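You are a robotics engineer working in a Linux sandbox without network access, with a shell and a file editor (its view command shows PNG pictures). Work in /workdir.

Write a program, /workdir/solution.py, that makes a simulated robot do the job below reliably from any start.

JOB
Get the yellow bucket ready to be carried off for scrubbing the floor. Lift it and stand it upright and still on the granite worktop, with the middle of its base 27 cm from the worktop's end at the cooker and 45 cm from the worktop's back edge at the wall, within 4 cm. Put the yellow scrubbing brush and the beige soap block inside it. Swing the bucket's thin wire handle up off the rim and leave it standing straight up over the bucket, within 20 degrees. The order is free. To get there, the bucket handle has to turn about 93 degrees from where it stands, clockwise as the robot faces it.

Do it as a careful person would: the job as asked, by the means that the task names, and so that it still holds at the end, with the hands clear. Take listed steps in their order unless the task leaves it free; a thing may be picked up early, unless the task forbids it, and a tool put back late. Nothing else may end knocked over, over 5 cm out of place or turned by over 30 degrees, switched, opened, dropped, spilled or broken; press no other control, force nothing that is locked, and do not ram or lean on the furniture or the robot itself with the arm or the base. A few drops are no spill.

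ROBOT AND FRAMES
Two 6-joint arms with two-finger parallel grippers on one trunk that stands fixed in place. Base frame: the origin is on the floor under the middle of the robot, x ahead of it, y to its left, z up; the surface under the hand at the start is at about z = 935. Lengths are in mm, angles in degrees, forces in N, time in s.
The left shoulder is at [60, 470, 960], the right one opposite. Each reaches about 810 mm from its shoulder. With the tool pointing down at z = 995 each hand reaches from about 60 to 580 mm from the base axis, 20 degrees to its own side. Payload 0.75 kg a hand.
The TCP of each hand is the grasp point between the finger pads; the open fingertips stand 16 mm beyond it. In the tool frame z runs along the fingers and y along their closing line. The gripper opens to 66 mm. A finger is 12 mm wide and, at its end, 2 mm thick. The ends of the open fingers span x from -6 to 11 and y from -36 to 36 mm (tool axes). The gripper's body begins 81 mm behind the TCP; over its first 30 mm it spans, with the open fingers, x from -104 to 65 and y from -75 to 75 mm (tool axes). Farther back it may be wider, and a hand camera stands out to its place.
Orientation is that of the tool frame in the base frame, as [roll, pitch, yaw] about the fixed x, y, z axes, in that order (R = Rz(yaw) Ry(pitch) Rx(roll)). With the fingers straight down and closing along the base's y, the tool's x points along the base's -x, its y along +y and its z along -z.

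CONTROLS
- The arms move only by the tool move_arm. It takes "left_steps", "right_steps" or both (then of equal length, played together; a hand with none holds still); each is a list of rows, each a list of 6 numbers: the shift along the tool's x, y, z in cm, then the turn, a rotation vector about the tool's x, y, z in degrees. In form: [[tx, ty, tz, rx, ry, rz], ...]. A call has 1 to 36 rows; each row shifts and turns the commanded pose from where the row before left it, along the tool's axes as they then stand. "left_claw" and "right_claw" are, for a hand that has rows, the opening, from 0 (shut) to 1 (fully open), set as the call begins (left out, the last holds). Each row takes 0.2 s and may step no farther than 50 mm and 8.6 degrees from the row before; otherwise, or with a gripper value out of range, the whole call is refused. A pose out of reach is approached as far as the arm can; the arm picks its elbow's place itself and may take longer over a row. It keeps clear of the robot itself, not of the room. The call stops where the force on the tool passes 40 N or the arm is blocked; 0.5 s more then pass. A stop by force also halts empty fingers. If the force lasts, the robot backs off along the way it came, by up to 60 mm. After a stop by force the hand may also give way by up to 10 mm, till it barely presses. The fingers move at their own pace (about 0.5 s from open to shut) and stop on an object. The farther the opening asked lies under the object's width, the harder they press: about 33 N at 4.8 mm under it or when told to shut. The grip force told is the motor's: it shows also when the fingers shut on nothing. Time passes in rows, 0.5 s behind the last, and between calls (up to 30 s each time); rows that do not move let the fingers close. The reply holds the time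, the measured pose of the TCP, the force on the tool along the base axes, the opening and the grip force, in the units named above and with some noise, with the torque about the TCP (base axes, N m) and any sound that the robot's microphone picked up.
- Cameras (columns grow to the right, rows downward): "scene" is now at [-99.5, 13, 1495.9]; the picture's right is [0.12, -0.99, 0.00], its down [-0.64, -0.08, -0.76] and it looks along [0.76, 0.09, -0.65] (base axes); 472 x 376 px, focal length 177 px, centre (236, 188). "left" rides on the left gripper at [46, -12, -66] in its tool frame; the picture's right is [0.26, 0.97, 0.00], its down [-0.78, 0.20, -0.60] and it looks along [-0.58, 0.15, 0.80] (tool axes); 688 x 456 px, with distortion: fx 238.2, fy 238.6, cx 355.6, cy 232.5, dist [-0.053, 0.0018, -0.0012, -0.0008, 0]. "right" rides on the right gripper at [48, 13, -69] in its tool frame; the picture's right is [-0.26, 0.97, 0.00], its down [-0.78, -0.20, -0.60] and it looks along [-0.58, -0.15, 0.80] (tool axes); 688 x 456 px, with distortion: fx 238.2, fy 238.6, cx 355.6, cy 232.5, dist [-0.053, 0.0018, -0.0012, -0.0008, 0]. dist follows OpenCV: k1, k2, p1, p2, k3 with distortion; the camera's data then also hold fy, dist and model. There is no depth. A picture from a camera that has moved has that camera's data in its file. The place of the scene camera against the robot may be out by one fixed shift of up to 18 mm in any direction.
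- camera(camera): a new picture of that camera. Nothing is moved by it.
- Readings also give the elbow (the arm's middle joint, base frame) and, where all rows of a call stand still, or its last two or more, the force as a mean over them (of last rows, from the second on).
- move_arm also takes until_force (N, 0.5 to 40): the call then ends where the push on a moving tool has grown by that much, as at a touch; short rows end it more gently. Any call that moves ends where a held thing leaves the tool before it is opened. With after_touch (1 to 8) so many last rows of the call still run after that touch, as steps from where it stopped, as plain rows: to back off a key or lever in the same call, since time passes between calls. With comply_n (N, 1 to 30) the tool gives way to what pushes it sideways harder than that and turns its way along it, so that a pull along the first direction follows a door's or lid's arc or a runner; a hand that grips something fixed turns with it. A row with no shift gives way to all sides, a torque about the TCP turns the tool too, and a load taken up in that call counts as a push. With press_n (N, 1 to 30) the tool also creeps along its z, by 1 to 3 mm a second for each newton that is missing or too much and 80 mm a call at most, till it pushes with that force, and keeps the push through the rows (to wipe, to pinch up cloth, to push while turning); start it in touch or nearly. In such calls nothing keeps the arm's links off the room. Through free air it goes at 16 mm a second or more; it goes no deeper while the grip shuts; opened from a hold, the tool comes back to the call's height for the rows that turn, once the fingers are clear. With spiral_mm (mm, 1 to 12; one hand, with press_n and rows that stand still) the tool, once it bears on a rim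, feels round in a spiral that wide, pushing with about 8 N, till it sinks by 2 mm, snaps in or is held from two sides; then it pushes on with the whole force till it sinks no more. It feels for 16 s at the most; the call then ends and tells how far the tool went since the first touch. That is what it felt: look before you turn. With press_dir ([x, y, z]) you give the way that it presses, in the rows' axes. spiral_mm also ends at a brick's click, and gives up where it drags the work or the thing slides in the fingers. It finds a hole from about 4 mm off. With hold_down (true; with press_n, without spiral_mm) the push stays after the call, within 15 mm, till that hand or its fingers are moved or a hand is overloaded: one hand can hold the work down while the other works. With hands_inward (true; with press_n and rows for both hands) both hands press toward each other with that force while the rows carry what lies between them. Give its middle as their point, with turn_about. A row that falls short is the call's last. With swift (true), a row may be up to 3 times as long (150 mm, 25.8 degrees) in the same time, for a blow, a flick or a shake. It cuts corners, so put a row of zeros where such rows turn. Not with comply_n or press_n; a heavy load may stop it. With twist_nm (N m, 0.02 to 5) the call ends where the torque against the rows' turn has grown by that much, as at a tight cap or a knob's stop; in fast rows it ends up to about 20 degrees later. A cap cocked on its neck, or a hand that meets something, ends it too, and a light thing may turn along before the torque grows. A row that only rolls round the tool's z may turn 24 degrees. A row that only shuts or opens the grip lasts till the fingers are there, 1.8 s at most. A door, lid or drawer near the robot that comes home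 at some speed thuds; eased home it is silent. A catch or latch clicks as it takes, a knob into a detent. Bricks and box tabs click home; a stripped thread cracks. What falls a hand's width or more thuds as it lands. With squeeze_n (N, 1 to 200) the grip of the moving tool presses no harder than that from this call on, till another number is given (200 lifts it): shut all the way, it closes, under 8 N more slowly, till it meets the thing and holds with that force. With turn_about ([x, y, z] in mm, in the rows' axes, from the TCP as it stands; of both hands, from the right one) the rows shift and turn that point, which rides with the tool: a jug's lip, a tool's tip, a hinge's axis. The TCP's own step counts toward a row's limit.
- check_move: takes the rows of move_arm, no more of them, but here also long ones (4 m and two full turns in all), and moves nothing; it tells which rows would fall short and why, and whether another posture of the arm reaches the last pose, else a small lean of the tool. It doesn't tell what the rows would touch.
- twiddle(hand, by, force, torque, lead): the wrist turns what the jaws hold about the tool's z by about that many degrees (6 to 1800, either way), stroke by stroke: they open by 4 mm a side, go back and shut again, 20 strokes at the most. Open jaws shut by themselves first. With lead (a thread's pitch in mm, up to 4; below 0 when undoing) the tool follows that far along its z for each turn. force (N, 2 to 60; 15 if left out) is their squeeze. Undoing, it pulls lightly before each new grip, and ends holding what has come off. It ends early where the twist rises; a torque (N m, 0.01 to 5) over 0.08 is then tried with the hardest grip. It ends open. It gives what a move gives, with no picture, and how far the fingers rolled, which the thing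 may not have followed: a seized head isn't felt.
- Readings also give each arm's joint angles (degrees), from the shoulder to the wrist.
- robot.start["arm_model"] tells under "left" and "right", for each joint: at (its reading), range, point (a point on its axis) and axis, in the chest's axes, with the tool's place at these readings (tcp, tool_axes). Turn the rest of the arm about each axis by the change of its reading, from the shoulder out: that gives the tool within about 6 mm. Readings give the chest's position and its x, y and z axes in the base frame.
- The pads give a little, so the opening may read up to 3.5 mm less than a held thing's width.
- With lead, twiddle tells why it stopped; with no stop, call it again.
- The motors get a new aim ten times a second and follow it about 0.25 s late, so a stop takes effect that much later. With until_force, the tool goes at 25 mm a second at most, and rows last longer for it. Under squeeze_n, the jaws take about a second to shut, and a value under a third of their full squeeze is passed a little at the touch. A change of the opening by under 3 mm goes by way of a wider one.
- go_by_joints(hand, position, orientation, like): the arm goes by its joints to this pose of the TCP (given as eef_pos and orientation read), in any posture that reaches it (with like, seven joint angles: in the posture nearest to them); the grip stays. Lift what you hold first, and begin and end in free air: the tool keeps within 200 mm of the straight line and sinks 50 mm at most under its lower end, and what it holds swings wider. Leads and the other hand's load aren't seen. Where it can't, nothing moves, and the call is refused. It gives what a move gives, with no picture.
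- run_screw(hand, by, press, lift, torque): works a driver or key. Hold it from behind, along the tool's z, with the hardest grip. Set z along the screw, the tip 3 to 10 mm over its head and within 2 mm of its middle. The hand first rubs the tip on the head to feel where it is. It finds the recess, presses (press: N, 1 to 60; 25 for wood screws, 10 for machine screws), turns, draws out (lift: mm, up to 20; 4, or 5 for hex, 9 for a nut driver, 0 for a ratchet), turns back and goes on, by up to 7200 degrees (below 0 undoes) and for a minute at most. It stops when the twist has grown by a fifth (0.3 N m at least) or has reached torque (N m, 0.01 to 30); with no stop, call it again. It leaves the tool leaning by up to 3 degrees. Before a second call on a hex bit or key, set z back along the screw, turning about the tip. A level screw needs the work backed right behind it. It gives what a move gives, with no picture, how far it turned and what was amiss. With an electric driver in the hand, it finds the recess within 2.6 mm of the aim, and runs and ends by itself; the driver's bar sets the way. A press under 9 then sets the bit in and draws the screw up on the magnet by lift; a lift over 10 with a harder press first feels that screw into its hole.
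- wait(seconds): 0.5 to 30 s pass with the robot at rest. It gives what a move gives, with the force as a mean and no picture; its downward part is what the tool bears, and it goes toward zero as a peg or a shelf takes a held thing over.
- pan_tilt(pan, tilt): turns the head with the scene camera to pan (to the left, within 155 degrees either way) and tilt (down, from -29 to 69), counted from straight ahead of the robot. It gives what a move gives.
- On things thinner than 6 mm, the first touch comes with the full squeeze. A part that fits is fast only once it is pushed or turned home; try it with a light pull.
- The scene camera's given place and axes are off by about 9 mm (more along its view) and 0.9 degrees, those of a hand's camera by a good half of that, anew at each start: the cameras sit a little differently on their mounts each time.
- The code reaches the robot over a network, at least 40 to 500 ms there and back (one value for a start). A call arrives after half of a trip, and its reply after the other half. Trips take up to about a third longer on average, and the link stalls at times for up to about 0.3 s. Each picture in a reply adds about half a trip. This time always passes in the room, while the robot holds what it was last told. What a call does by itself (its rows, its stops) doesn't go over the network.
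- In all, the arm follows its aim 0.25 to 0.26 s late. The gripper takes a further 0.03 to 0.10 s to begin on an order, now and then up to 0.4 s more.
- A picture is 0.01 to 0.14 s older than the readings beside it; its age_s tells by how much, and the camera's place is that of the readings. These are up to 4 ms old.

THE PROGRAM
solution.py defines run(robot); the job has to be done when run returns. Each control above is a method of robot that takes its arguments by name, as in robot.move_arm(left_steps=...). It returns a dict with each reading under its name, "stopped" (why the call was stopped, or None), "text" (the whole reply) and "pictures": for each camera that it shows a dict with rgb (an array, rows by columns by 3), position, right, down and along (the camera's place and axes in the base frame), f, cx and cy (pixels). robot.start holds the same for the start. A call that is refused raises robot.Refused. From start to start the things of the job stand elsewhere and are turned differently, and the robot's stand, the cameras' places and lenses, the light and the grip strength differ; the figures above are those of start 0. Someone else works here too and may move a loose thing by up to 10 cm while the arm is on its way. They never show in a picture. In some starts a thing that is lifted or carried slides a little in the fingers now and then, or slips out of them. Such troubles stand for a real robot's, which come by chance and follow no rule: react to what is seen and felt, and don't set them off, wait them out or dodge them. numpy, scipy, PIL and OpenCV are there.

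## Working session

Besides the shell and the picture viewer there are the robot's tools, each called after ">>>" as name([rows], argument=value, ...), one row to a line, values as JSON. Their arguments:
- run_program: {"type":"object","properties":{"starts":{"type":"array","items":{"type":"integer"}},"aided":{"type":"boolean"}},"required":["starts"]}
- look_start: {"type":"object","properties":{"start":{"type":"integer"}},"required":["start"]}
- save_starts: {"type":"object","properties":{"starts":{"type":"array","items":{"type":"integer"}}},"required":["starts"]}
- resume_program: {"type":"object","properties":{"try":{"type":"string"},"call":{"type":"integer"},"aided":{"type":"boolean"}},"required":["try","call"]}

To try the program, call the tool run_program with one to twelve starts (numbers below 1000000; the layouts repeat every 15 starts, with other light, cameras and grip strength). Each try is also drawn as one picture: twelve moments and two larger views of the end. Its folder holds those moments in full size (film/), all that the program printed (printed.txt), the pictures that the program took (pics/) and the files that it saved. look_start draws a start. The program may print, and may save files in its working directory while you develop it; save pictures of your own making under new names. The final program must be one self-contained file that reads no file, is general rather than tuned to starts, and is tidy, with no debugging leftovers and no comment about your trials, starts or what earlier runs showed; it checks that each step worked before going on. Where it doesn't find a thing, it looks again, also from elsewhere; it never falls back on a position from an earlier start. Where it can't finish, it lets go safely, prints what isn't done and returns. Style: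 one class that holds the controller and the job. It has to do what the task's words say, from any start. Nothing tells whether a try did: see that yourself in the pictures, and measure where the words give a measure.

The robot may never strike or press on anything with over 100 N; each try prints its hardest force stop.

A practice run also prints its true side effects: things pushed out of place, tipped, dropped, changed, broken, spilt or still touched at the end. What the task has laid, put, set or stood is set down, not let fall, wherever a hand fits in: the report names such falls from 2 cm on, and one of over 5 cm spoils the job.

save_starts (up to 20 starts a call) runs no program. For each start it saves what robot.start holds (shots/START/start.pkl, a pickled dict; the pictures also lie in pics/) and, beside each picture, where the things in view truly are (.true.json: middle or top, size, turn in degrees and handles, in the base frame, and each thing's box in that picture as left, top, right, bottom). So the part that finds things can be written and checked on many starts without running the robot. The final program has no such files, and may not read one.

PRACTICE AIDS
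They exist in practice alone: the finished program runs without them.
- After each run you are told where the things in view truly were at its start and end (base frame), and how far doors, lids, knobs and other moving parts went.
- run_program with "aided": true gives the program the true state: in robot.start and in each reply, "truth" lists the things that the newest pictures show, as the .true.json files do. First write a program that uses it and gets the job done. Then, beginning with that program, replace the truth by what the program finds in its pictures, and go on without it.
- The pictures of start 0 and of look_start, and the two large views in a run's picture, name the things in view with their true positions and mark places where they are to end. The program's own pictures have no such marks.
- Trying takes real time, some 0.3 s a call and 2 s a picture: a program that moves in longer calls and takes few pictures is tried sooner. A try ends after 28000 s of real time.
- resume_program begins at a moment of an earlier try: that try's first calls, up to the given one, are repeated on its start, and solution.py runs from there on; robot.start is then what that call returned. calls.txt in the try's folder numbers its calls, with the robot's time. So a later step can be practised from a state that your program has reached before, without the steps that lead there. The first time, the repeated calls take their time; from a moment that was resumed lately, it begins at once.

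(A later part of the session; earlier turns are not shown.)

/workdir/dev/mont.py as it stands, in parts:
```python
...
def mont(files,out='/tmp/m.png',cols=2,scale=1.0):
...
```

View /tmp/m.png

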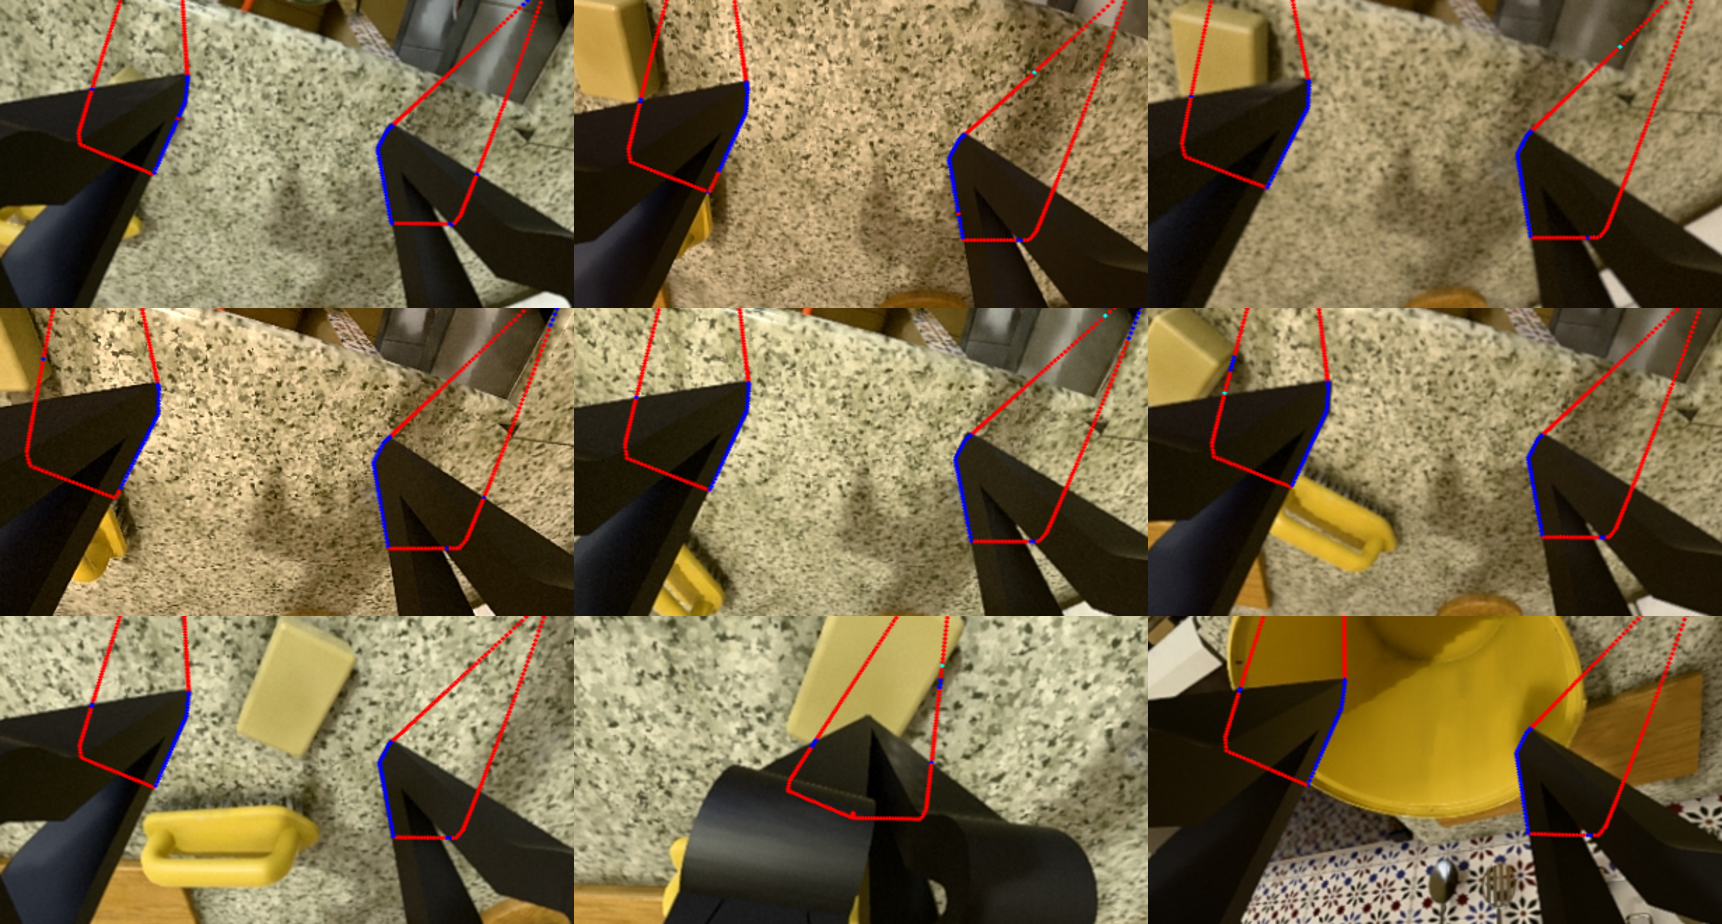

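```bash
cd /workdir; ls; ls dev; cat dev/motion.py
```

```text
dev
pics
runs
shots
solution.py
start0
a1.py
a2.py
a3.py
a4.py
a5.py
a6.py
b1.py
b2.py
cam.py
devtools.py
dv.py
e1.py
e2.py
e3.py
e4.py
lib0.py
mont.py
motion.py
vision.py
import math
import cv2
import numpy as np
from scipy.optimize import least_squares
from scipy.spatial.transform import Rotation

UP = np.array([0.0, 0.0, 1.0])
SHOULDER = {"left": np.array([60.0, 470.0, 960.0]), "right": np.array([60.0, -470.0, 960.0])}
UPPER_ARM, FOREARM, HAND, ELBOW_KINK = 305.9, 300.0, 199.7, 11.31


def unit(v):
    return np.asarray(v, float) / np.linalg.norm(v)


def way_to(azimuth):
    return np.array([math.cos(math.radians(azimuth)), math.sin(math.radians(azimuth)), 0.0])


def azimuth_of(v):
    return math.degrees(math.atan2(v[1], v[0]))


def wrap(angle, period=360.0):
    return (angle + period / 2) % period - period / 2


def rot_y(angle):
    c, s = math.cos(math.radians(angle)), math.sin(math.radians(angle))
    return np.array([[c, 0.0, s], [0.0, 1.0, 0.0], [-s, 0.0, c]])


def rot_z(angle):
    c, s = math.cos(math.radians(angle)), math.sin(math.radians(angle))
    return np.array([[c, -s, 0.0], [s, c, 0.0], [0.0, 0.0, 1.0]])


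def rot_vector(degrees):
    return cv2.Rodrigues(np.radians(np.asarray(degrees, float)))[0]


def turn_of(matrix):
    return Rotation.from_matrix(matrix).as_rotvec(degrees=True)


def tool(heading, lean, spin=0.0):
    """Tool axes: fingers down, leaning towards a heading, then spun about the fingers."""
    return rot_z(heading) @ rot_y(180.0 - lean) @ rot_z(spin)


def tool_from(fingers, closing):
    z = unit(fingers)
    y = unit(closing - z * (z @ closing))
    return np.column_stack([np.cross(y, z), y, z])


def joints_for(hand, position, axes):
    """Waist, shoulder, elbow, forearm roll, wrist pitch and spin, or None if out of reach."""
    x, y, z = position - HAND * axes[:, 2] - SHOULDER[hand]
    span = math.sqrt(x * x + y * y + z * z)
    if not 150.0 < span < UPPER_ARM + FOREARM - 0.5:
        return None
    waist = math.degrees(math.atan2(y, x))
    line = math.atan2(math.hypot(x, y), z)
    upper = math.degrees(line - math.acos((UPPER_ARM ** 2 + span ** 2 - FOREARM ** 2) / (2 * UPPER_ARM * span)))
    fore = math.degrees(line + math.acos((FOREARM ** 2 + span ** 2 - UPPER_ARM ** 2) / (2 * FOREARM * span)))
    m = (rot_z(waist) @ rot_y(fore)).T @ axes
    wrist = [math.atan2(m[1, 2], m[0, 2]), math.acos(max(-1.0, min(1.0, m[2, 2]))), math.atan2(m[2, 1], -m[2, 0])]
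    return np.array([waist, upper - ELBOW_KINK, fore - upper + ELBOW_KINK, *np.degrees(wrist)])


def pose_for(hand, q):
    upper, fore = rot_z(q[0]) @ rot_y(q[1] + ELBOW_KINK), rot_z(q[0]) @ rot_y(q[1] + q[2])
    axes = fore @ rot_z(q[3]) @ rot_y(q[4]) @ rot_z(q[5])
    return SHOULDER[hand] + UPPER_ARM * upper[:, 2] + FOREARM * fore[:, 2] + HAND * axes[:, 2], axes


def ease(q):
    """How far, in degrees, a posture is from the joints' limits, the stretched arm and the straight wrist."""
    if q is None:
        return -99.0
    return min(q[2] - 28.0, 165.0 - q[2], 100.0 - abs(q[3]), q[4] - 12.0, 121.0 - q[4], 165.0 - abs(q[5]), q[1] + 60.0)


def between(start, way, step, turn):
    """The poses along straight lines from start through way, at most step mm and turn degrees apart."""
    poses, (p0, r0) = [], start
    for p1, r1 in way:
        swing = turn_of(r0.T @ r1)
        count = max(1, math.ceil(max(np.linalg.norm(p1 - p0) / step, np.linalg.norm(swing) / turn)))
        poses += [(p0 + (p1 - p0) * k / count, r0 @ rot_vector(swing * k / count)) for k in range(1, count + 1)]
        p0, r0 = p1, r1
    return poses


class Arms:
    def __init__(self, robot):
        self.robot = robot
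        self.reading = robot.start
        self.meant = {hand: self.pose(hand) for hand in SHOULDER}
        self.told = dict(self.meant)
        self.sense = {hand: np.zeros(6) for hand in SHOULDER}
        self.trim = {hand: np.zeros(6) for hand in SHOULDER}

    def pose(self, hand):
        axes = Rotation.from_euler("xyz", self.reading[hand + "_orientation"], degrees=True).as_matrix()
        return np.array(self.reading[hand + "_eef_pos"], float), axes

    def opening(self, hand):
        return self.reading[hand + "_gripper_width"]

    def lead(self, hand, pose, q):
        """The pose to command so that the soft, sticking joints come to rest at the given one."""
        if q is None:
            return pose
        reach = np.linalg.norm((pose[0] - 100.0 * pose[1][:, 2] - SHOULDER[hand])[:2]) / 500.0 - 0.8
        sag = np.array([0.0, 0.8 + 2.1 * reach, -0.05 - 1.1 * reach, 0.0, 0.23, 0.0])
        friction = np.array([0.14, 0.92 + 0.7 * reach, 0.48, 0.12, 0.23, 0.2])
        return pose_for(hand, q - sag + friction * self.sense[hand] + self.trim[hand])

    def play(self, hand, aims, claw=None, **options):
        """Sends commanded poses as rows. Returns why the arm stopped early, or None."""
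        rows, (p, r) = [], self.told[hand]
        for p1, r1 in between(self.told[hand], aims, 48.0, 8.3):
            rows.append([float(v) for v in (*(r.T @ (p1 - p) / 10.0), *turn_of(r.T @ r1))])
            p, r = p1, r1
        if claw is not None:
            options[hand + "_claw"] = float(np.clip(claw / 66.0, 0.0, 1.0))
        self.told[hand] = (p, r)
        for first in range(0, len(rows), 36):
            self.reading = self.robot.move_arm(**{hand + "_steps": rows[first:first + 36]}, **options)
            if self.reading["stopped"]:
                self.meant[hand] = self.told[hand] = self.pose(hand)
                self.trim[hand][:] = 0.0
                return self.reading["stopped"]
        return None

    def move(self, hand, *way, step=30.0, turn=7.0, within=None, claw=None, **options):
        """Goes through the poses in straight lines; with within, settles that near the last one."""
        aims = []
        extreme = joints_for(hand, *self.meant[hand])
        for pose in between(self.meant[hand], way, step, turn):
            q = joints_for(hand, *pose)
            if q is not None and extreme is not None:
                change = wrap(q - extreme)
                moved = (np.abs(change) > 0.15) | (change * self.sense[hand] > 0)
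                self.sense[hand][moved] = np.sign(change[moved])
                q, extreme = q, np.where(moved, q, extreme)
            aims.append(self.lead(hand, pose, q))
        self.meant[hand] = way[-1]
        stopped = self.play(hand, aims, claw, **options)
        if within and not stopped:
            stopped = self.settle(hand, within)
        return stopped

    def settle(self, hand, within):
        pose = self.meant[hand]
        goal = joints_for(hand, *pose)
        for _ in range(4):
            now = joints_for(hand, *self.pose(hand))
            if goal is None or now is None or np.linalg.norm(self.pose(hand)[0] - pose[0]) < within:
                break
            short = wrap(goal - now)
            off = np.abs(short) > np.array([0.06, 0.08, 0.12, 0.3, 0.25, 0.6])
            self.sense[hand][off] = np.sign(short[off])
            self.trim[hand] = np.clip(self.trim[hand] + 0.8 * short * off, -4.0, 4.0)
            aim = self.lead(hand, pose, goal)
            stopped = self.play(hand, [aim, aim])
            if stopped:
                return stopped
        return None

    def grip(self, hand, opening, rows=3, **options):
        self.play(hand, [self.told[hand]] * rows, claw=opening, **options)
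        return self.opening(hand)
```

```bash
cd /workdir/dev; cat vision.py; cat devtools.py; cat dv.py; cat mont.py
```

```text
from types import SimpleNamespace
TABLE = 949.0


def view_of(picture):
    u, _, vt = np.linalg.svd(np.column_stack([picture["right"], picture["down"], picture["along"]]))
    return SimpleNamespace(
        rgb=np.asarray(picture["rgb"], np.float32), eye=np.array(picture["position"], float), axes=u @ vt,
        focal=np.array([picture["f"], picture.get("fy", picture["f"])]), centre=np.array([picture["cx"], picture["cy"]]),
        dist=np.array(picture.get("dist", np.zeros(5)), float))


def project(view, points):
    local = (np.asarray(points, float) - view.eye) @ view.axes
    depth = np.maximum(local[..., 2], 0.2 * np.linalg.norm(local, axis=-1))
    x, y = local[..., 0] / depth, local[..., 1] / depth
    k1, k2, p1, p2, k3 = view.dist
    r2 = x * x + y * y
    radial = 1 + r2 * (k1 + r2 * (k2 + r2 * k3))
    bent = [x * radial + 2 * p1 * x * y + p2 * (r2 + 2 * x * x), y * radial + p1 * (r2 + 2 * y * y) + 2 * p2 * x * y]
    return np.stack(bent, -1) * view.focal + view.centre


def on_level(view, pixels, height):
    """Where the rays through these pixels meet a level plane."""
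    matrix = np.array([[view.focal[0], 0, view.centre[0]], [0, view.focal[1], view.centre[1]], [0, 0, 1.0]])
    flat = cv2.undistortPointsIter(np.asarray(pixels, float).reshape(-1, 1, 2), matrix, view.dist, None, None, (3, 20, 1e-5))
    rays = np.insert(flat.reshape(-1, 2), 2, 1.0, axis=1) @ view.axes.T
    return view.eye + rays * ((height - view.eye[2]) / np.minimum(rays[:, 2], -1e-3))[:, None]


def sample(image, pixels):
    pixels = np.asarray(pixels, np.float32)
    grid = pixels if pixels.ndim == 3 else pixels[None]
    values = cv2.remap(image, np.ascontiguousarray(grid[..., 0]), np.ascontiguousarray(grid[..., 1]), cv2.INTER_LINEAR)
    return values if pixels.ndim == 3 else values[0]


def outline(parts, eye, count):
    """Points on the silhouette of convex parts seen from eye: the two corners each lies between, and its share."""
    corners = np.vstack(parts) - eye
    along = unit((corners / np.linalg.norm(corners, axis=1)[:, None]).mean(0))
    frame = tool_from(along, np.cross(along, [0.31, 0.77, 0.56]))
    local = corners @ frame
    flat = local[:, :2] / np.maximum(local[:, 2:], 1.0)
    firsts = np.cumsum([0] + [len(part) for part in parts])
    hulls = [a + cv2.convexHull(flat[a:b].astype(np.float32), returnPoints=False).ravel() for a, b in zip(firsts, firsts[1:])]
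    sight = local / np.linalg.norm(local, axis=1)[:, None]
    runs = [np.r_[0, np.cumsum(np.linalg.norm(sight[np.roll(h, -1)] - sight[h], axis=1))] for h in hulls]
    gap = sum(run[-1] for run in runs) / count
    found = []
    for hull, run in zip(hulls, runs):
        at = np.interp(np.arange(gap / 2, run[-1], gap), run, np.arange(len(run)))
        a, b, share = hull[at.astype(int)], np.roll(hull, -1)[at.astype(int)], at % 1.0
        point = local[a] + (local[b] - local[a]) * share[:, None]
        point = point[:, :2] / np.maximum(point[:, 2:], 1.0)
        free = np.ones(len(a), bool)
        for other in hulls:
            if other is not hull:
                edge, to = flat[np.roll(other, -1)] - flat[other], point[:, None] - flat[other]
                free &= (edge[:, 0] * to[..., 1] - edge[:, 1] * to[..., 0]).min(1) < 0
        found.append((a[free], b[free], share[free]))
    return [np.concatenate(column) for column in zip(*found)]


def find_edges(score, pixels, normals, reach, band):
    """Along each normal, the offset at which the score steps from inside (+1) to outside (-1); nan where it doesn't."""
    steps = np.arange(-reach - band, reach + band + 1.0)
    profile = sample(score, pixels[:, None] + normals[:, None] * steps[:, None])
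    total = np.cumsum(np.insert(profile, 0, 0.0, axis=1), axis=1)
    at = np.arange(band, len(steps) - band)
    inside, outside = (total[:, at] - total[:, at - band]) / band, (total[:, at + 1 + band] - total[:, at + 1]) / band
    strength = inside - outside
    best = np.argmax(np.where((inside > 0.35) & (outside < -0.35), strength, 0.0) - 0.4 * np.abs(steps[at]) / reach, axis=1)
    row, inner = np.arange(len(pixels)), np.clip(best, 1, len(at) - 2)
    low, mid, high = strength[row, inner - 1], strength[row, inner], strength[row, inner + 1]
    offset = steps[at][inner] + np.clip((high - low) / np.maximum(2 * (2 * mid - low - high), 1e-3), -1, 1)
    good = (inside[row, best] > 0.35) & (outside[row, best] < -0.35)
    seen = (np.abs(profile[:, reach:reach + 2 * band + 1]) > 0.02).mean(1) > 0.8
    return np.where(good, offset, np.nan), seen


def match_outline(view, score, parts, reach, count=220):
    a, b, share = outline(parts, view.eye, count)
    corners = np.vstack(parts)
    points = corners[a] + (corners[b] - corners[a]) * share[:, None]
    pixels = project(view, points)
    edge = corners[b] - corners[a]
    along = project(view, points + 0.2 * edge / np.linalg.norm(edge, axis=1)[:, None]) - pixels
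    normals = along[:, ::-1] * [1, -1] / np.maximum(np.linalg.norm(along, axis=1), 1e-9)[:, None]
    offset, seen = find_edges(score, pixels, normals, reach, 2 if view.rgb.shape[1] < 600 else 4)
    return SimpleNamespace(a=a, b=b, share=share, pixels=pixels, normals=normals, offset=offset, seen=seen)


def fit_outline(view, score, parts_at, guess, spread, reaches, prior=None):
    """Fits the numbers x of a model so that the silhouette of parts_at(x) lies on the score's edges.
    Returns x, the share of the outline in view that matches, and the number of matching points."""
    x, spread = np.array(guess, float), np.asarray(spread, float)
    prior = x.copy() if prior is None else np.asarray(prior, float)
    for reach in reaches:
        m = match_outline(view, score, parts_at(x), reach)
        ok = ~np.isnan(m.offset)
        if ok.sum() < 8:
            return x, 0.0, 0
        a, b, share, normals = m.a[ok], m.b[ok], m.share[ok, None], m.normals[ok]
        aim = (m.pixels[ok] * normals).sum(1) + m.offset[ok]

        def misses(values):
            corners = np.vstack(parts_at(values))
            return (project(view, corners[a] + (corners[b] - corners[a]) * share) * normals).sum(1) - aim

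        miss = misses(x)
        slopes = np.column_stack([(misses(x + 0.05 * d) - miss) / 0.05 for d in np.eye(len(x))])
        change = np.zeros(len(x))
        for scale in np.maximum(np.array([0.8, 0.5, 0.3, 0.25]) * reach, 1.0):
            weight = 30.0 / max(ok.sum(), 30) / (scale ** 2 + (miss + slopes @ change) ** 2)
            normal = (slopes.T * weight) @ slopes + np.diag(spread ** -2.0)
            change = -np.linalg.solve(normal, slopes.T @ (weight * miss) + (x - prior) / spread ** 2)
        x = x + change
    m = match_outline(view, score, parts_at(x), 4)
    hits = int((np.abs(m.offset) < 2.5).sum())
    return x, hits / max(m.seen.sum(), hits, 1), hits


def soft(value):
    return np.clip(value, -1.0, 1.0)


def tints(view, granite):
    """Brightness, redness and blueness of each pixel, all 1 on the granite."""
    rgb = cv2.GaussianBlur(view.rgb, (0, 0), 0.6) / granite + 0.03
    return rgb[..., 1], rgb[..., 0] / rgb[..., 1], rgb[..., 2] / rgb[..., 1]


def yellow_score(view):
    light, red, blue = view.tints
    return np.minimum(soft((0.56 - blue) / 0.15), np.minimum(soft((1.30 - 0.12 * blue - red) / 0.04), soft((light - 0.33) / 0.12)))


def granite_colour(view):
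    x, y = np.meshgrid(np.arange(360.0, 680.0, 8), np.arange(-150.0, 560.0, 8))
    colours = sample(cv2.GaussianBlur(view.rgb, (0, 0), 1.5), project(view, np.dstack([x, y, np.full_like(x, TABLE)]))).reshape(-1, 3)
    red, green, blue = colours.T
    grey = (green > 60) & (blue > 0.6 * green) & (blue < 0.95 * green) & (red < 1.3 * green)
    return np.median(colours[grey], axis=0) if grey.sum() > 250 else None


def ring(radius, height, count=48):
    angle = np.arange(count) * 2 * np.pi / count
    return np.column_stack([radius * np.cos(angle), radius * np.sin(angle), np.full(count, float(height))])
import pickle
np.set_printoptions(precision=1, suppress=True, linewidth=200)
class Spy:
    """logs every call"""
    def __init__(s,robot):
        s._r=robot; s.start=robot.start; s.Refused=robot.Refused; s.log=[('start',{},robot.start)]; s.truth={}; s._t(robot.start); s.n=0
    def _t(s,rep):
        for t in rep.get('truth') or []: s.truth[t['name']]=t
    def __getattr__(s,n):
        f=getattr(s._r,n)
        def g(**k):
            rep=f(**k); s.n+=1; s._t(rep); s.log.append((n,k,rep)); return rep
        return g
    def save(s): pickle.dump(s.log,open('log.pkl','wb'))
def show(j,h,tag=''):
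    p,R=j.pose(h); rep=j.reading; T=j.robot.truth
    ex=''
    for n,k in (('bucket','B'),('soap block','S'),('scrubbing brush','R')):
        if n in T: ex+=f" {k}{[int(v) for v in T[n]['centre']]}y{T[n]['yaw']:.0f}t{T[n]['tilt']:.0f}"
    if 'bucket handle' in T: ex+=f" H{T['bucket handle']['now']:.0f}"
    print(f"#{j.robot.n} {tag} {h[0]} p={p} e={p-j.meant[h][0]} F={np.round(rep[h+'_wrist_force']).astype(int)} w={rep[h+'_gripper_width']} {rep['stopped'] or ''}{ex}")
def rim_pose(c,phi,lam,flip,depth=14,rg=103,al=7):
    er,et=way_to(phi),way_to(phi+90)
    d0=-UP*math.cos(math.radians(al))-er*math.sin(math.radians(al))
    z=d0*math.cos(math.radians(lam))+et*math.sin(math.radians(lam))
    y=(er*math.cos(math.radians(al))-UP*math.sin(math.radians(al)))*flip
    return np.array([c[0],c[1],1161.-depth])+rg*er, tool_from(z,y)
import pickle, json, sys, glob
from PIL import Image
from mont import mont
def overlay(view,parts,score=None,k=1,reach=4):
    im=cv2.resize(view.rgb.astype(np.uint8),None,fx=k,fy=k,interpolation=cv2.INTER_CUBIC)
    m=match_outline(view,score if score is not None else np.zeros(view.rgb.shape[:2],np.float32),parts,reach,400)
    for p,o,s in zip(m.pixels,m.offset,m.seen):
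        if np.abs(p).max()<3000: cv2.circle(im,tuple((((p+.5)*k-.5)*8).astype(int)),7,(0,0,255) if abs(o)<2.5 else (255,0,0) if s else (0,255,255),-1,cv2.LINE_AA,3)
    return im
def pics_of(run):
    """yields name, picture, last reading, truth"""
    L=pickle.load(open(f'/workdir/runs/{run}/log.pkl','rb')); last=None; T={}
    for n,e in enumerate(L):
        rep=e[2] if 'stopped' in e[2] else e[1]
        if 'left_eef_pos' in rep: last=rep
        for t in rep.get('truth') or []: T[t['name']]=t
        for c,p in (rep.get('pictures') or {}).items(): yield n,c,p,last,dict(T)
def pose_of(rep,h): return np.array(rep[h+'_eef_pos']),Rotation.from_euler('xyz',rep[h+'_orientation'],degrees=True).as_matrix()
import sys
from PIL import Image, ImageDraw
def mont(files,out='/tmp/m.png',cols=2,scale=1.0):
    ims=[Image.open(f).convert('RGB') if isinstance(f,str) else Image.fromarray(f) for f in files]
    w=int(max(i.width for i in ims)*scale); h=int(max(i.height for i in ims)*scale)
    W=Image.new('RGB',(w*cols,h*((len(ims)+cols-1)//cols)))
    for k,(i,f) in enumerate(zip(ims,files)):
        i=i.resize((int(i.width*scale),int(i.height*scale)),Image.BICUBIC)
        if isinstance(f,str): ImageDraw.Draw(i).text((3,3),f.split('/')[-1],fill=(0,255,255))
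        W.paste(i,((k%cols)*w,(k//cols)*h))
    W.save(out)
if __name__=='__main__':
    mont(sys.argv[3:],cols=int(sys.argv[1]),scale=float(sys.argv[2]))
```

```bash
cd /workdir/dev; cat b1.py; echo -------; cat b2.py; echo ------; cat e3.py; echo -----; cat e4.py; echo ------
```

```text
for f in ('motion','vision','devtools','dv'): exec(open(f+'.py').read())
def shape(s):
    r0,r1,r2,lip,sp,w=s
    cone=np.vstack([ring(r0-3,0),ring(r0,4),ring(r1,205)])
    a=np.arange(96)*360/96
    rad=r2+sp*np.exp(-((a-180)/w)**2)
    lipp=np.vstack([ring(rad,212-lip,96),ring(rad,210,96),ring(rad-2,212,96)])
    return [cone,lipp]
def placed(parts,x,tcp):
    E=rot_vector([x[4],x[5],0]); R=rot_z(x[3])
    return [(p@R.T+x[:3]-tcp)@E+tcp for p in parts]
s=np.array([78,103,108,8,8,15.])
data=[]
for run in ('003_start0','005_start0','006_start7'):
    gr={}
    for n,c,p,last,T in pics_of(run):
        v=view_of(p); g=granite_colour(v)
        if g is not None and c not in gr: gr[c]=g
        if c=='scene' or last is None or 'bucket' not in T: continue
        v.tints=tints(v,gr.get(c,np.array([165,155,120.],np.float32))); b=T['bucket']
        if b['tilt']>0: continue
        sc=yellow_score(v)*(cv2.erode(v.tints[0],np.ones((5,5)))>0.2)
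        x0=np.array([*b['centre'][:2],949,b['yaw']-90,0,0]); tcp=pose_of(last,c)[0]
        if np.linalg.norm(v.eye[:2]-x0[:2])<110 and v.eye[2]<1200: continue
        x,q,hits=fit_outline(v,sc,lambda x:placed(shape(s),x,tcp),x0,[30,30,10,1,4,4],(24,12,6,3))
        if hits>60: data.append([run,n,c,v,sc,tcp,x0,x,last])
for it in range(3):
    ms=[match_outline(d[3],d[4],placed(shape(s),d[7],d[5]),4) for d in data]
    def res(z):
        out=[(z[:6]-[78,103,108,8,8,15.])/20]
        for i,(d,m) in enumerate(zip(data,ms)):
            x=z[6+6*i:12+6*i]; ok=~np.isnan(m.offset); C=np.vstack(placed(shape(z[:6]),x,d[5]))
            P=C[m.a]+(C[m.b]-C[m.a])*m.share[:,None]
            out+=[(((project(d[3],P)-m.pixels)*m.normals).sum(1)-m.offset)[ok],(x-d[6])/[10,10,10,.3,3,3]]
        return np.concatenate(out)
    z=least_squares(res,np.concatenate([s]+[d[7] for d in data]),loss='soft_l1',max_nfev=8).x; s=z[:6]
    for i,d in enumerate(data): d[7]=z[6+6*i:12+6*i]
    print(s)
for d in data:
    p,R=pose_of(d[8],d[2]); a=azimuth_of(p-SHOULDER[d[2]]); e=d[7]-d[6]; Z=rot_z(-a)
    print(d[0],d[1],d[2],'obj-off(rad,lat,z)',Z@e[:3],'tilt(about rad,lat)',(Z@[e[4],e[5],0])[:2],'dist %.0f'%np.linalg.norm(d[3].eye-d[6][:3]-UP*200),np.round(d[8][d[2]+'_joint angles'])[[1,3,4,5,6]])
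mont([overlay(d[3],placed(shape(s),d[7],d[5]),d[4]) for d in data[:12]],cols=3,scale=0.9)
-------
for f in ('motion','vision','devtools','dv'): exec(open(f+'.py').read())
def fingers(s,w):
    x0,x1,t,xb0,xb1,tb,gap,xo0,xo1=s
    one=np.array([[x0,0,16],[x1,0,16],[x0,t,16],[x1,t,16],[xb0,0,-14],[xb1,0,-14],[xo0,tb,-14],[xo1,tb,-14]])+[0,w/2+gap,0]
    return [one,one*[1,-1,1]]
def placed(parts,x,p,R,eye):
    E=rot_vector(x[3:6])
    return [((q-x[:3])@R.T+p-eye)@(R@E@R.T)+eye for q in parts]
def dark(v):
    l=cv2.medianBlur(v.tints[0],3)
    return soft((0.45-l)/0.2)
s=np.array([-6,6,2,-7,7,14,0,-7,7.])
data=[]
for i in range(15):
    st=pickle.load(open(f'../shots/{i}/start.pkl','rb')); v=view_of(st['pictures']['left']); v.tints=tints(v,granite_colour(v))
    data.append([i,v,dark(v),*pose_of(st,'left'),st['left_gripper_width']])
for run,i in (('003_start0',0),('006_start7',7)):
    for n,c,p,last,T in pics_of(run):
        if c=='left' and last and (run[2]=='3' and n in (12,14) or run[2]=='6' and n in (22,)):
            v=view_of(p); v.tints=tints(v,granite_colour(v)); data.append([i,v,dark(v),*pose_of(last,'left'),last['left_gripper_width']]); print(n,last['left_gripper_width'])
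X=np.zeros((15,6))
for d in data[:15]:
    X[d[0]],q,h=fit_outline(d[1],d[2],lambda x:placed(fingers(s,d[5]),x,d[3],d[4],d[1].eye),np.zeros(6),[4,4,4,.5,.5,.5],(24,14,8,4))
for it in range(5):
    ms=[match_outline(d[1],d[2],placed(fingers(s,d[5]),X[d[0]],d[3],d[4],d[1].eye),8 if it<3 else 4) for d in data]
    def res(z):
        out=[(z[:9]-[-6,6,2,-7,7,14,0,-7,7.])/10,(z[9:].reshape(15,6)/[3,3,3,.4,.4,.4]).ravel()]
        for d,m in zip(data,ms):
            x=z[9+6*d[0]:15+6*d[0]]; ok=~np.isnan(m.offset); C=np.vstack(placed(fingers(z[:9],d[5]),x,d[3],d[4],d[1].eye))
            P=C[m.a]+(C[m.b]-C[m.a])*m.share[:,None]
            out+=[(((project(d[1],P)-m.pixels)*m.normals).sum(1)-m.offset)[ok]*0.6]
        return np.concatenate(out)
    z=least_squares(res,np.r_[s,X.ravel()],loss='soft_l1',max_nfev=8).x; s=z[:9]; X=z[9:].reshape(15,6)
    print(s)
print(X.T); print(X.mean(0),X.std(0))
mont([overlay(d[1],placed(fingers(s,d[5]),X[d[0]],d[3],d[4],d[1].eye),d[2])[120:340,150:560] for d in data[:6]+data[15:]],cols=3,scale=1.4)
------
def run(robot):
    robot=Spy(robot); j=Arms(robot); T=robot.truth
    def look(*cs):
        for c in cs: robot.camera(camera=c)
    try:
        h='right'; c=np.array(T['bucket']['centre'][:2])
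        fl=1 if rim_pose(c,-165,-50,1)[1][2,0]<0 else -1
        p,R=rim_pose(c,-165,-50,fl)
        j.move(h,(p-R[:,2]*100+UP*40,R),within=3); show(j,h,'pre0'); look(h)
        j.move(h,(p-R[:,2]*60,R),within=3,claw=50); show(j,h,'pre'); look(h)
        j.move(h,(p,R),step=15,within=3); show(j,h,'in'); look(h)
        j.grip(h,0,4); show(j,h,'shut'); look(h,'scene')
        j.move(h,(p+UP*30,R),step=10,within=4); show(j,h,'lift'); look(h,'scene')
        p2,R2=rim_pose((500,50),-185,-50,fl)
        j.move(h,(p2+UP*30,R2),step=15,within=4); show(j,h,'carry'); look(h,'scene')
        j.move(h,(p2,R2),step=6,within=3); show(j,h,'down'); look(h)
        j.grip(h,50,4); show(j,h,'open')
        j.move(h,(p2-R2[:,2]*80,R2),(np.array([300,-300,1230.]),tool(30,30))); look('scene'); show(j,h,'away')
        h='left'; s=np.array(T['soap block']['centre']); yaw=T['soap block']['yaw']
        R=tool(yaw,20); p=s+UP*12-way_to(yaw)*10
        j.move(h,(p-R[:,2]*90,R),within=3,claw=66); show(j,h,'pre'); look(h)
        j.move(h,(p-R[:,2]*35,R),within=2); show(j,h,'pre'); look(h)
        j.move(h,(p,R),step=10,within=2); show(j,h,'in'); look(h)
        j.grip(h,0,4); show(j,h,'shut'); look(h)
        b=np.array([*T['bucket']['centre'][:2],0]); a=azimuth_of(b-SHOULDER[h]); u=way_to(a)
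        j.move(h,(p+UP*150,R),(b-u*170+UP*1240,tool(a,35))); look(h); show(j,h,'up')
        j.move(h,(b-u*10+UP*1230,tool(a,55)),within=4); look(h,'scene'); show(j,h,'over')
        j.move(h,(b+u*10+UP*1150,tool(a,42)),step=15,within=4); look(h,'scene'); show(j,h,'in')
        j.move(h,(b+u*15+UP*1100,tool(a,36)),step=15,within=4); look(h,'scene'); show(j,h,'in')
        j.grip(h,66,4); look(h); show(j,h,'open'); print(j.reading['text'][-300:])
        j.move(h,(b+u*10+UP*1150,tool(a,42)),(b-u*10+UP*1230,tool(a,55)),(b-u*230+UP*1240,tool(a,35))); look(h,'scene'); show(j,h,'out')
    finally:
        robot.save()
-----
def run(robot):
    robot=Spy(robot); j=Arms(robot); T=robot.truth
    def look(*cs):
        for c in cs: robot.camera(camera=c)
    try:
        h='right'; c=np.array(T['bucket']['centre'][:2])
        fl=1 if rim_pose(c,-165,-50,1)[1][2,0]<0 else -1
        p,R=rim_pose(c,-165,-50,fl,depth=20)
        j.move(h,(p-R[:,2]*100+UP*40,R),(p-R[:,2]*60,R),within=3,claw=50)
        j.move(h,(p,R),step=15,within=3); show(j,h,'in')
        j.grip(h,0,4); show(j,h,'shut')
        j.move(h,(p+UP*30,R),step=10,within=4); show(j,h,'lift')
        p2,R2=rim_pose((385,130),-165,-50,fl,depth=20)
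        j.move(h,(p2+UP*30,R2),step=15,within=4); show(j,h,'carry')
        j.move(h,(p2,R2),step=6,within=3); show(j,h,'down')
        j.grip(h,50,4); show(j,h,'open')
        j.move(h,(p2-R2[:,2]*80,R2),(np.array([300,-300,1230.]),tool(30,30))); look('scene')
        h='left'
        def B(): return np.array([*T['bucket']['centre'][:2],0])
        a=azimuth_of(B()-SHOULDER[h]); u=way_to(a); v=way_to(a+90)
        j.move(h,(B()-u*170+UP*1240,tool(a,20)),claw=55,within=3); look(h)
        j.move(h,(B()-u*90+UP*1260,tool(a,15)),within=3); look(h)
        j.move(h,(B()-u*20+UP*1220,tool(a,15)),within=3); look(h)
        for z,lean,off in ((1080,0,-20),(1030,0,-20),(1000,0,-20),(980,0,-20),(1000,12,5),(985,12,5),(1000,22,25)):
            R=tool(a,lean)
            j.move(h,(B()+u*off+UP*z,R),step=10,within=3); look(h); show(j,h,f'z{z} lean{lean}')
            for name,d in (('out',u),('in',-u),('left',v),('right',-v)):
                b0=B(); p0=b0+u*off+UP*z
                for k in range(1,8):
                    j.move(h,(p0+d*k*7,R),step=4)
                    if np.linalg.norm(B()-b0)>2.5 or T['bucket']['tilt']>1: break
                rel=j.pose(h)[0]-B()
                print(f"   {name}: radial {rel@u:.0f} lateral {rel@v:.0f} z {rel[2]:.0f} moved {(B()-b0)@u:.0f},{(B()-b0)@v:.0f} tilt {T['bucket']['tilt']}")
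                j.move(h,(B()+u*off+UP*z,R),step=10,within=3)
        look('scene')
    finally:
        robot.save()
------
```

View /workdir/start0/pics/000_scene.png

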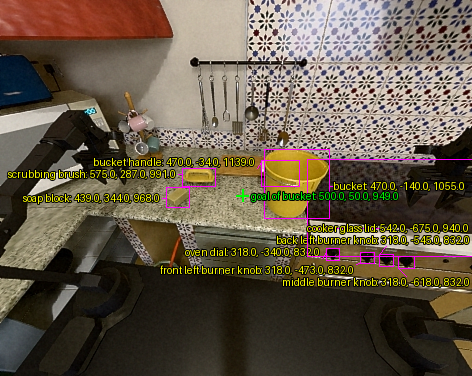

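```bash
cd /workdir; ls runs/* | head -60; ls shots/0 shots/0/pics; cat shots/0/pics/*scene*.true.json | head -120
```

```text
runs/002_start7:
pics

runs/003_start0:
calls.txt
film
film.png
log.pkl
pics
printed.txt
solution.py

runs/004_start0:
calls.txt
film
film.png
log.pkl
pics
printed.txt
solution.py

runs/004_start16:
calls.txt
film
film.png
log.pkl
pics
printed.txt
solution.py

runs/005_start0:
calls.txt
film
film.png
log.pkl
pics
printed.txt
solution.py

runs/006_start7:
calls.txt
film
film.png
log.pkl
pics
printed.txt
solution.py
shots/0:
pics
start.pkl

shots/0/pics:
000_left.json
000_left.png
000_left.true.json
000_right.json
000_right.png
000_right.true.json
000_scene.json
000_scene.png
000_scene.true.json
{"time_s": 0.0, "things": [{"name": "bucket", "centre": [470.0, -140.0, 1055.0], "size": [224.0, 221.0, 212.0], "yaw": 180.0, "tilt": 0, "foot_top_z": [949.0, 1161.0], "box": [264, 149, 329, 218]}, {"name": "far worktop", "top": [510.0, 170.0, 949.0], "size": [720.0, 320.0], "yaw": -90.0}, {"name": "scrubbing brush", "centre": [575.0, 287.0, 991.0], "size": [163.0, 63.0, 84.0], "yaw": 91.0, "tilt": 0, "foot_top_z": [949.0, 1033.0], "handles": [[575.0, 277.0, 1024.0]], "box": [182, 168, 215, 186]}, {"name": "soap block", "centre": [439.0, 344.0, 968.0], "size": [85.0, 55.0, 38.0], "yaw": -25.0, "tilt": 0, "foot_top_z": [949.0, 987.0], "box": [166, 187, 189, 207]}, {"name": "bucket handle", "centre": [470.0, -34.0, 1139.0], "handles": [[470.0, -23.0, 1139.0]], "moves": "turns", "axis": [-1.0, 0.0, 0.0], "pivot": [470.0, -140.0, 1145.0], "now": 93.0, "shut_open": [93.0, -93.0], "box": [261, 160, 299, 186]}, {"name": "front left burner knob", "centre": [318.0, -473.0, 832.0], "handles": [[309.0, -473.0, 832.0]], "moves": "turns", "axis": [1.0, 0.0, 0.0], "pivot":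 [329.0, -473.0, 832.0], "now": 0.0, "shut_open": [0.0, 180.0], "box": [360, 252, 374, 263]}, {"name": "back left burner knob", "centre": [318.0, -545.0, 832.0], "handles": [[309.0, -545.0, 832.0]], "moves": "turns", "axis": [1.0, 0.0, 0.0], "pivot": [329.0, -545.0, 832.0], "now": 0.0, "shut_open": [0.0, 180.0], "box": [379, 254, 393, 266]}, {"name": "oven dial", "centre": [318.0, -340.0, 832.0], "handles": [[309.0, -340.0, 832.0]], "moves": "turns", "axis": [1.0, 0.0, 0.0], "pivot": [329.0, -340.0, 832.0], "now": 0.0, "shut_open": [0.0, 240.0], "box": [326, 248, 339, 260]}, {"name": "middle burner knob", "centre": [318.0, -618.0, 832.0], "handles": [[309.0, -618.0, 832.0]], "moves": "turns", "axis": [1.0, 0.0, 0.0], "pivot": [329.0, -618.0, 832.0], "now": 0.0, "shut_open": [0.0, 180.0], "box": [398, 256, 414, 268]}, {"name": "cooker glass lid", "centre": [542.0, -675.0, 940.0], "handles": [[330.0, -675.0, 925.0]], "moves": "turns", "axis": [0.0, 1.0, 0.0], "pivot": [880.0, -675.0, 950.0], "now": -0.0, "shut_open": [0.0, 90.0], "box": [307, 159, 472, 256]}, {"name": "oven light button", "centre": [323.0, -750.0, 850.0], "handles": [[321.0, -750.0, 850.0]], "moves": "slides", "axis": [1.0, 0.0, 0.0], "now": -0.0, "shut_open": [0.0, 3.0]}]}
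```

```bash
cd /workdir/dev; python -c "
from PIL import Image
import numpy as np
from mont import mont
ims=[]
for i in (0,3,8):
  for c in ('left','right'):
    a=np.array(Image.open(f'../shots/{i}/pics/000_{c}.png').convert('RGB')).astype(float)
    ims.append((255*(a/255)**0.6).astype(np.uint8))
mont(ims,cols=2,scale=1.0)
"
```

```text
(no output)
```

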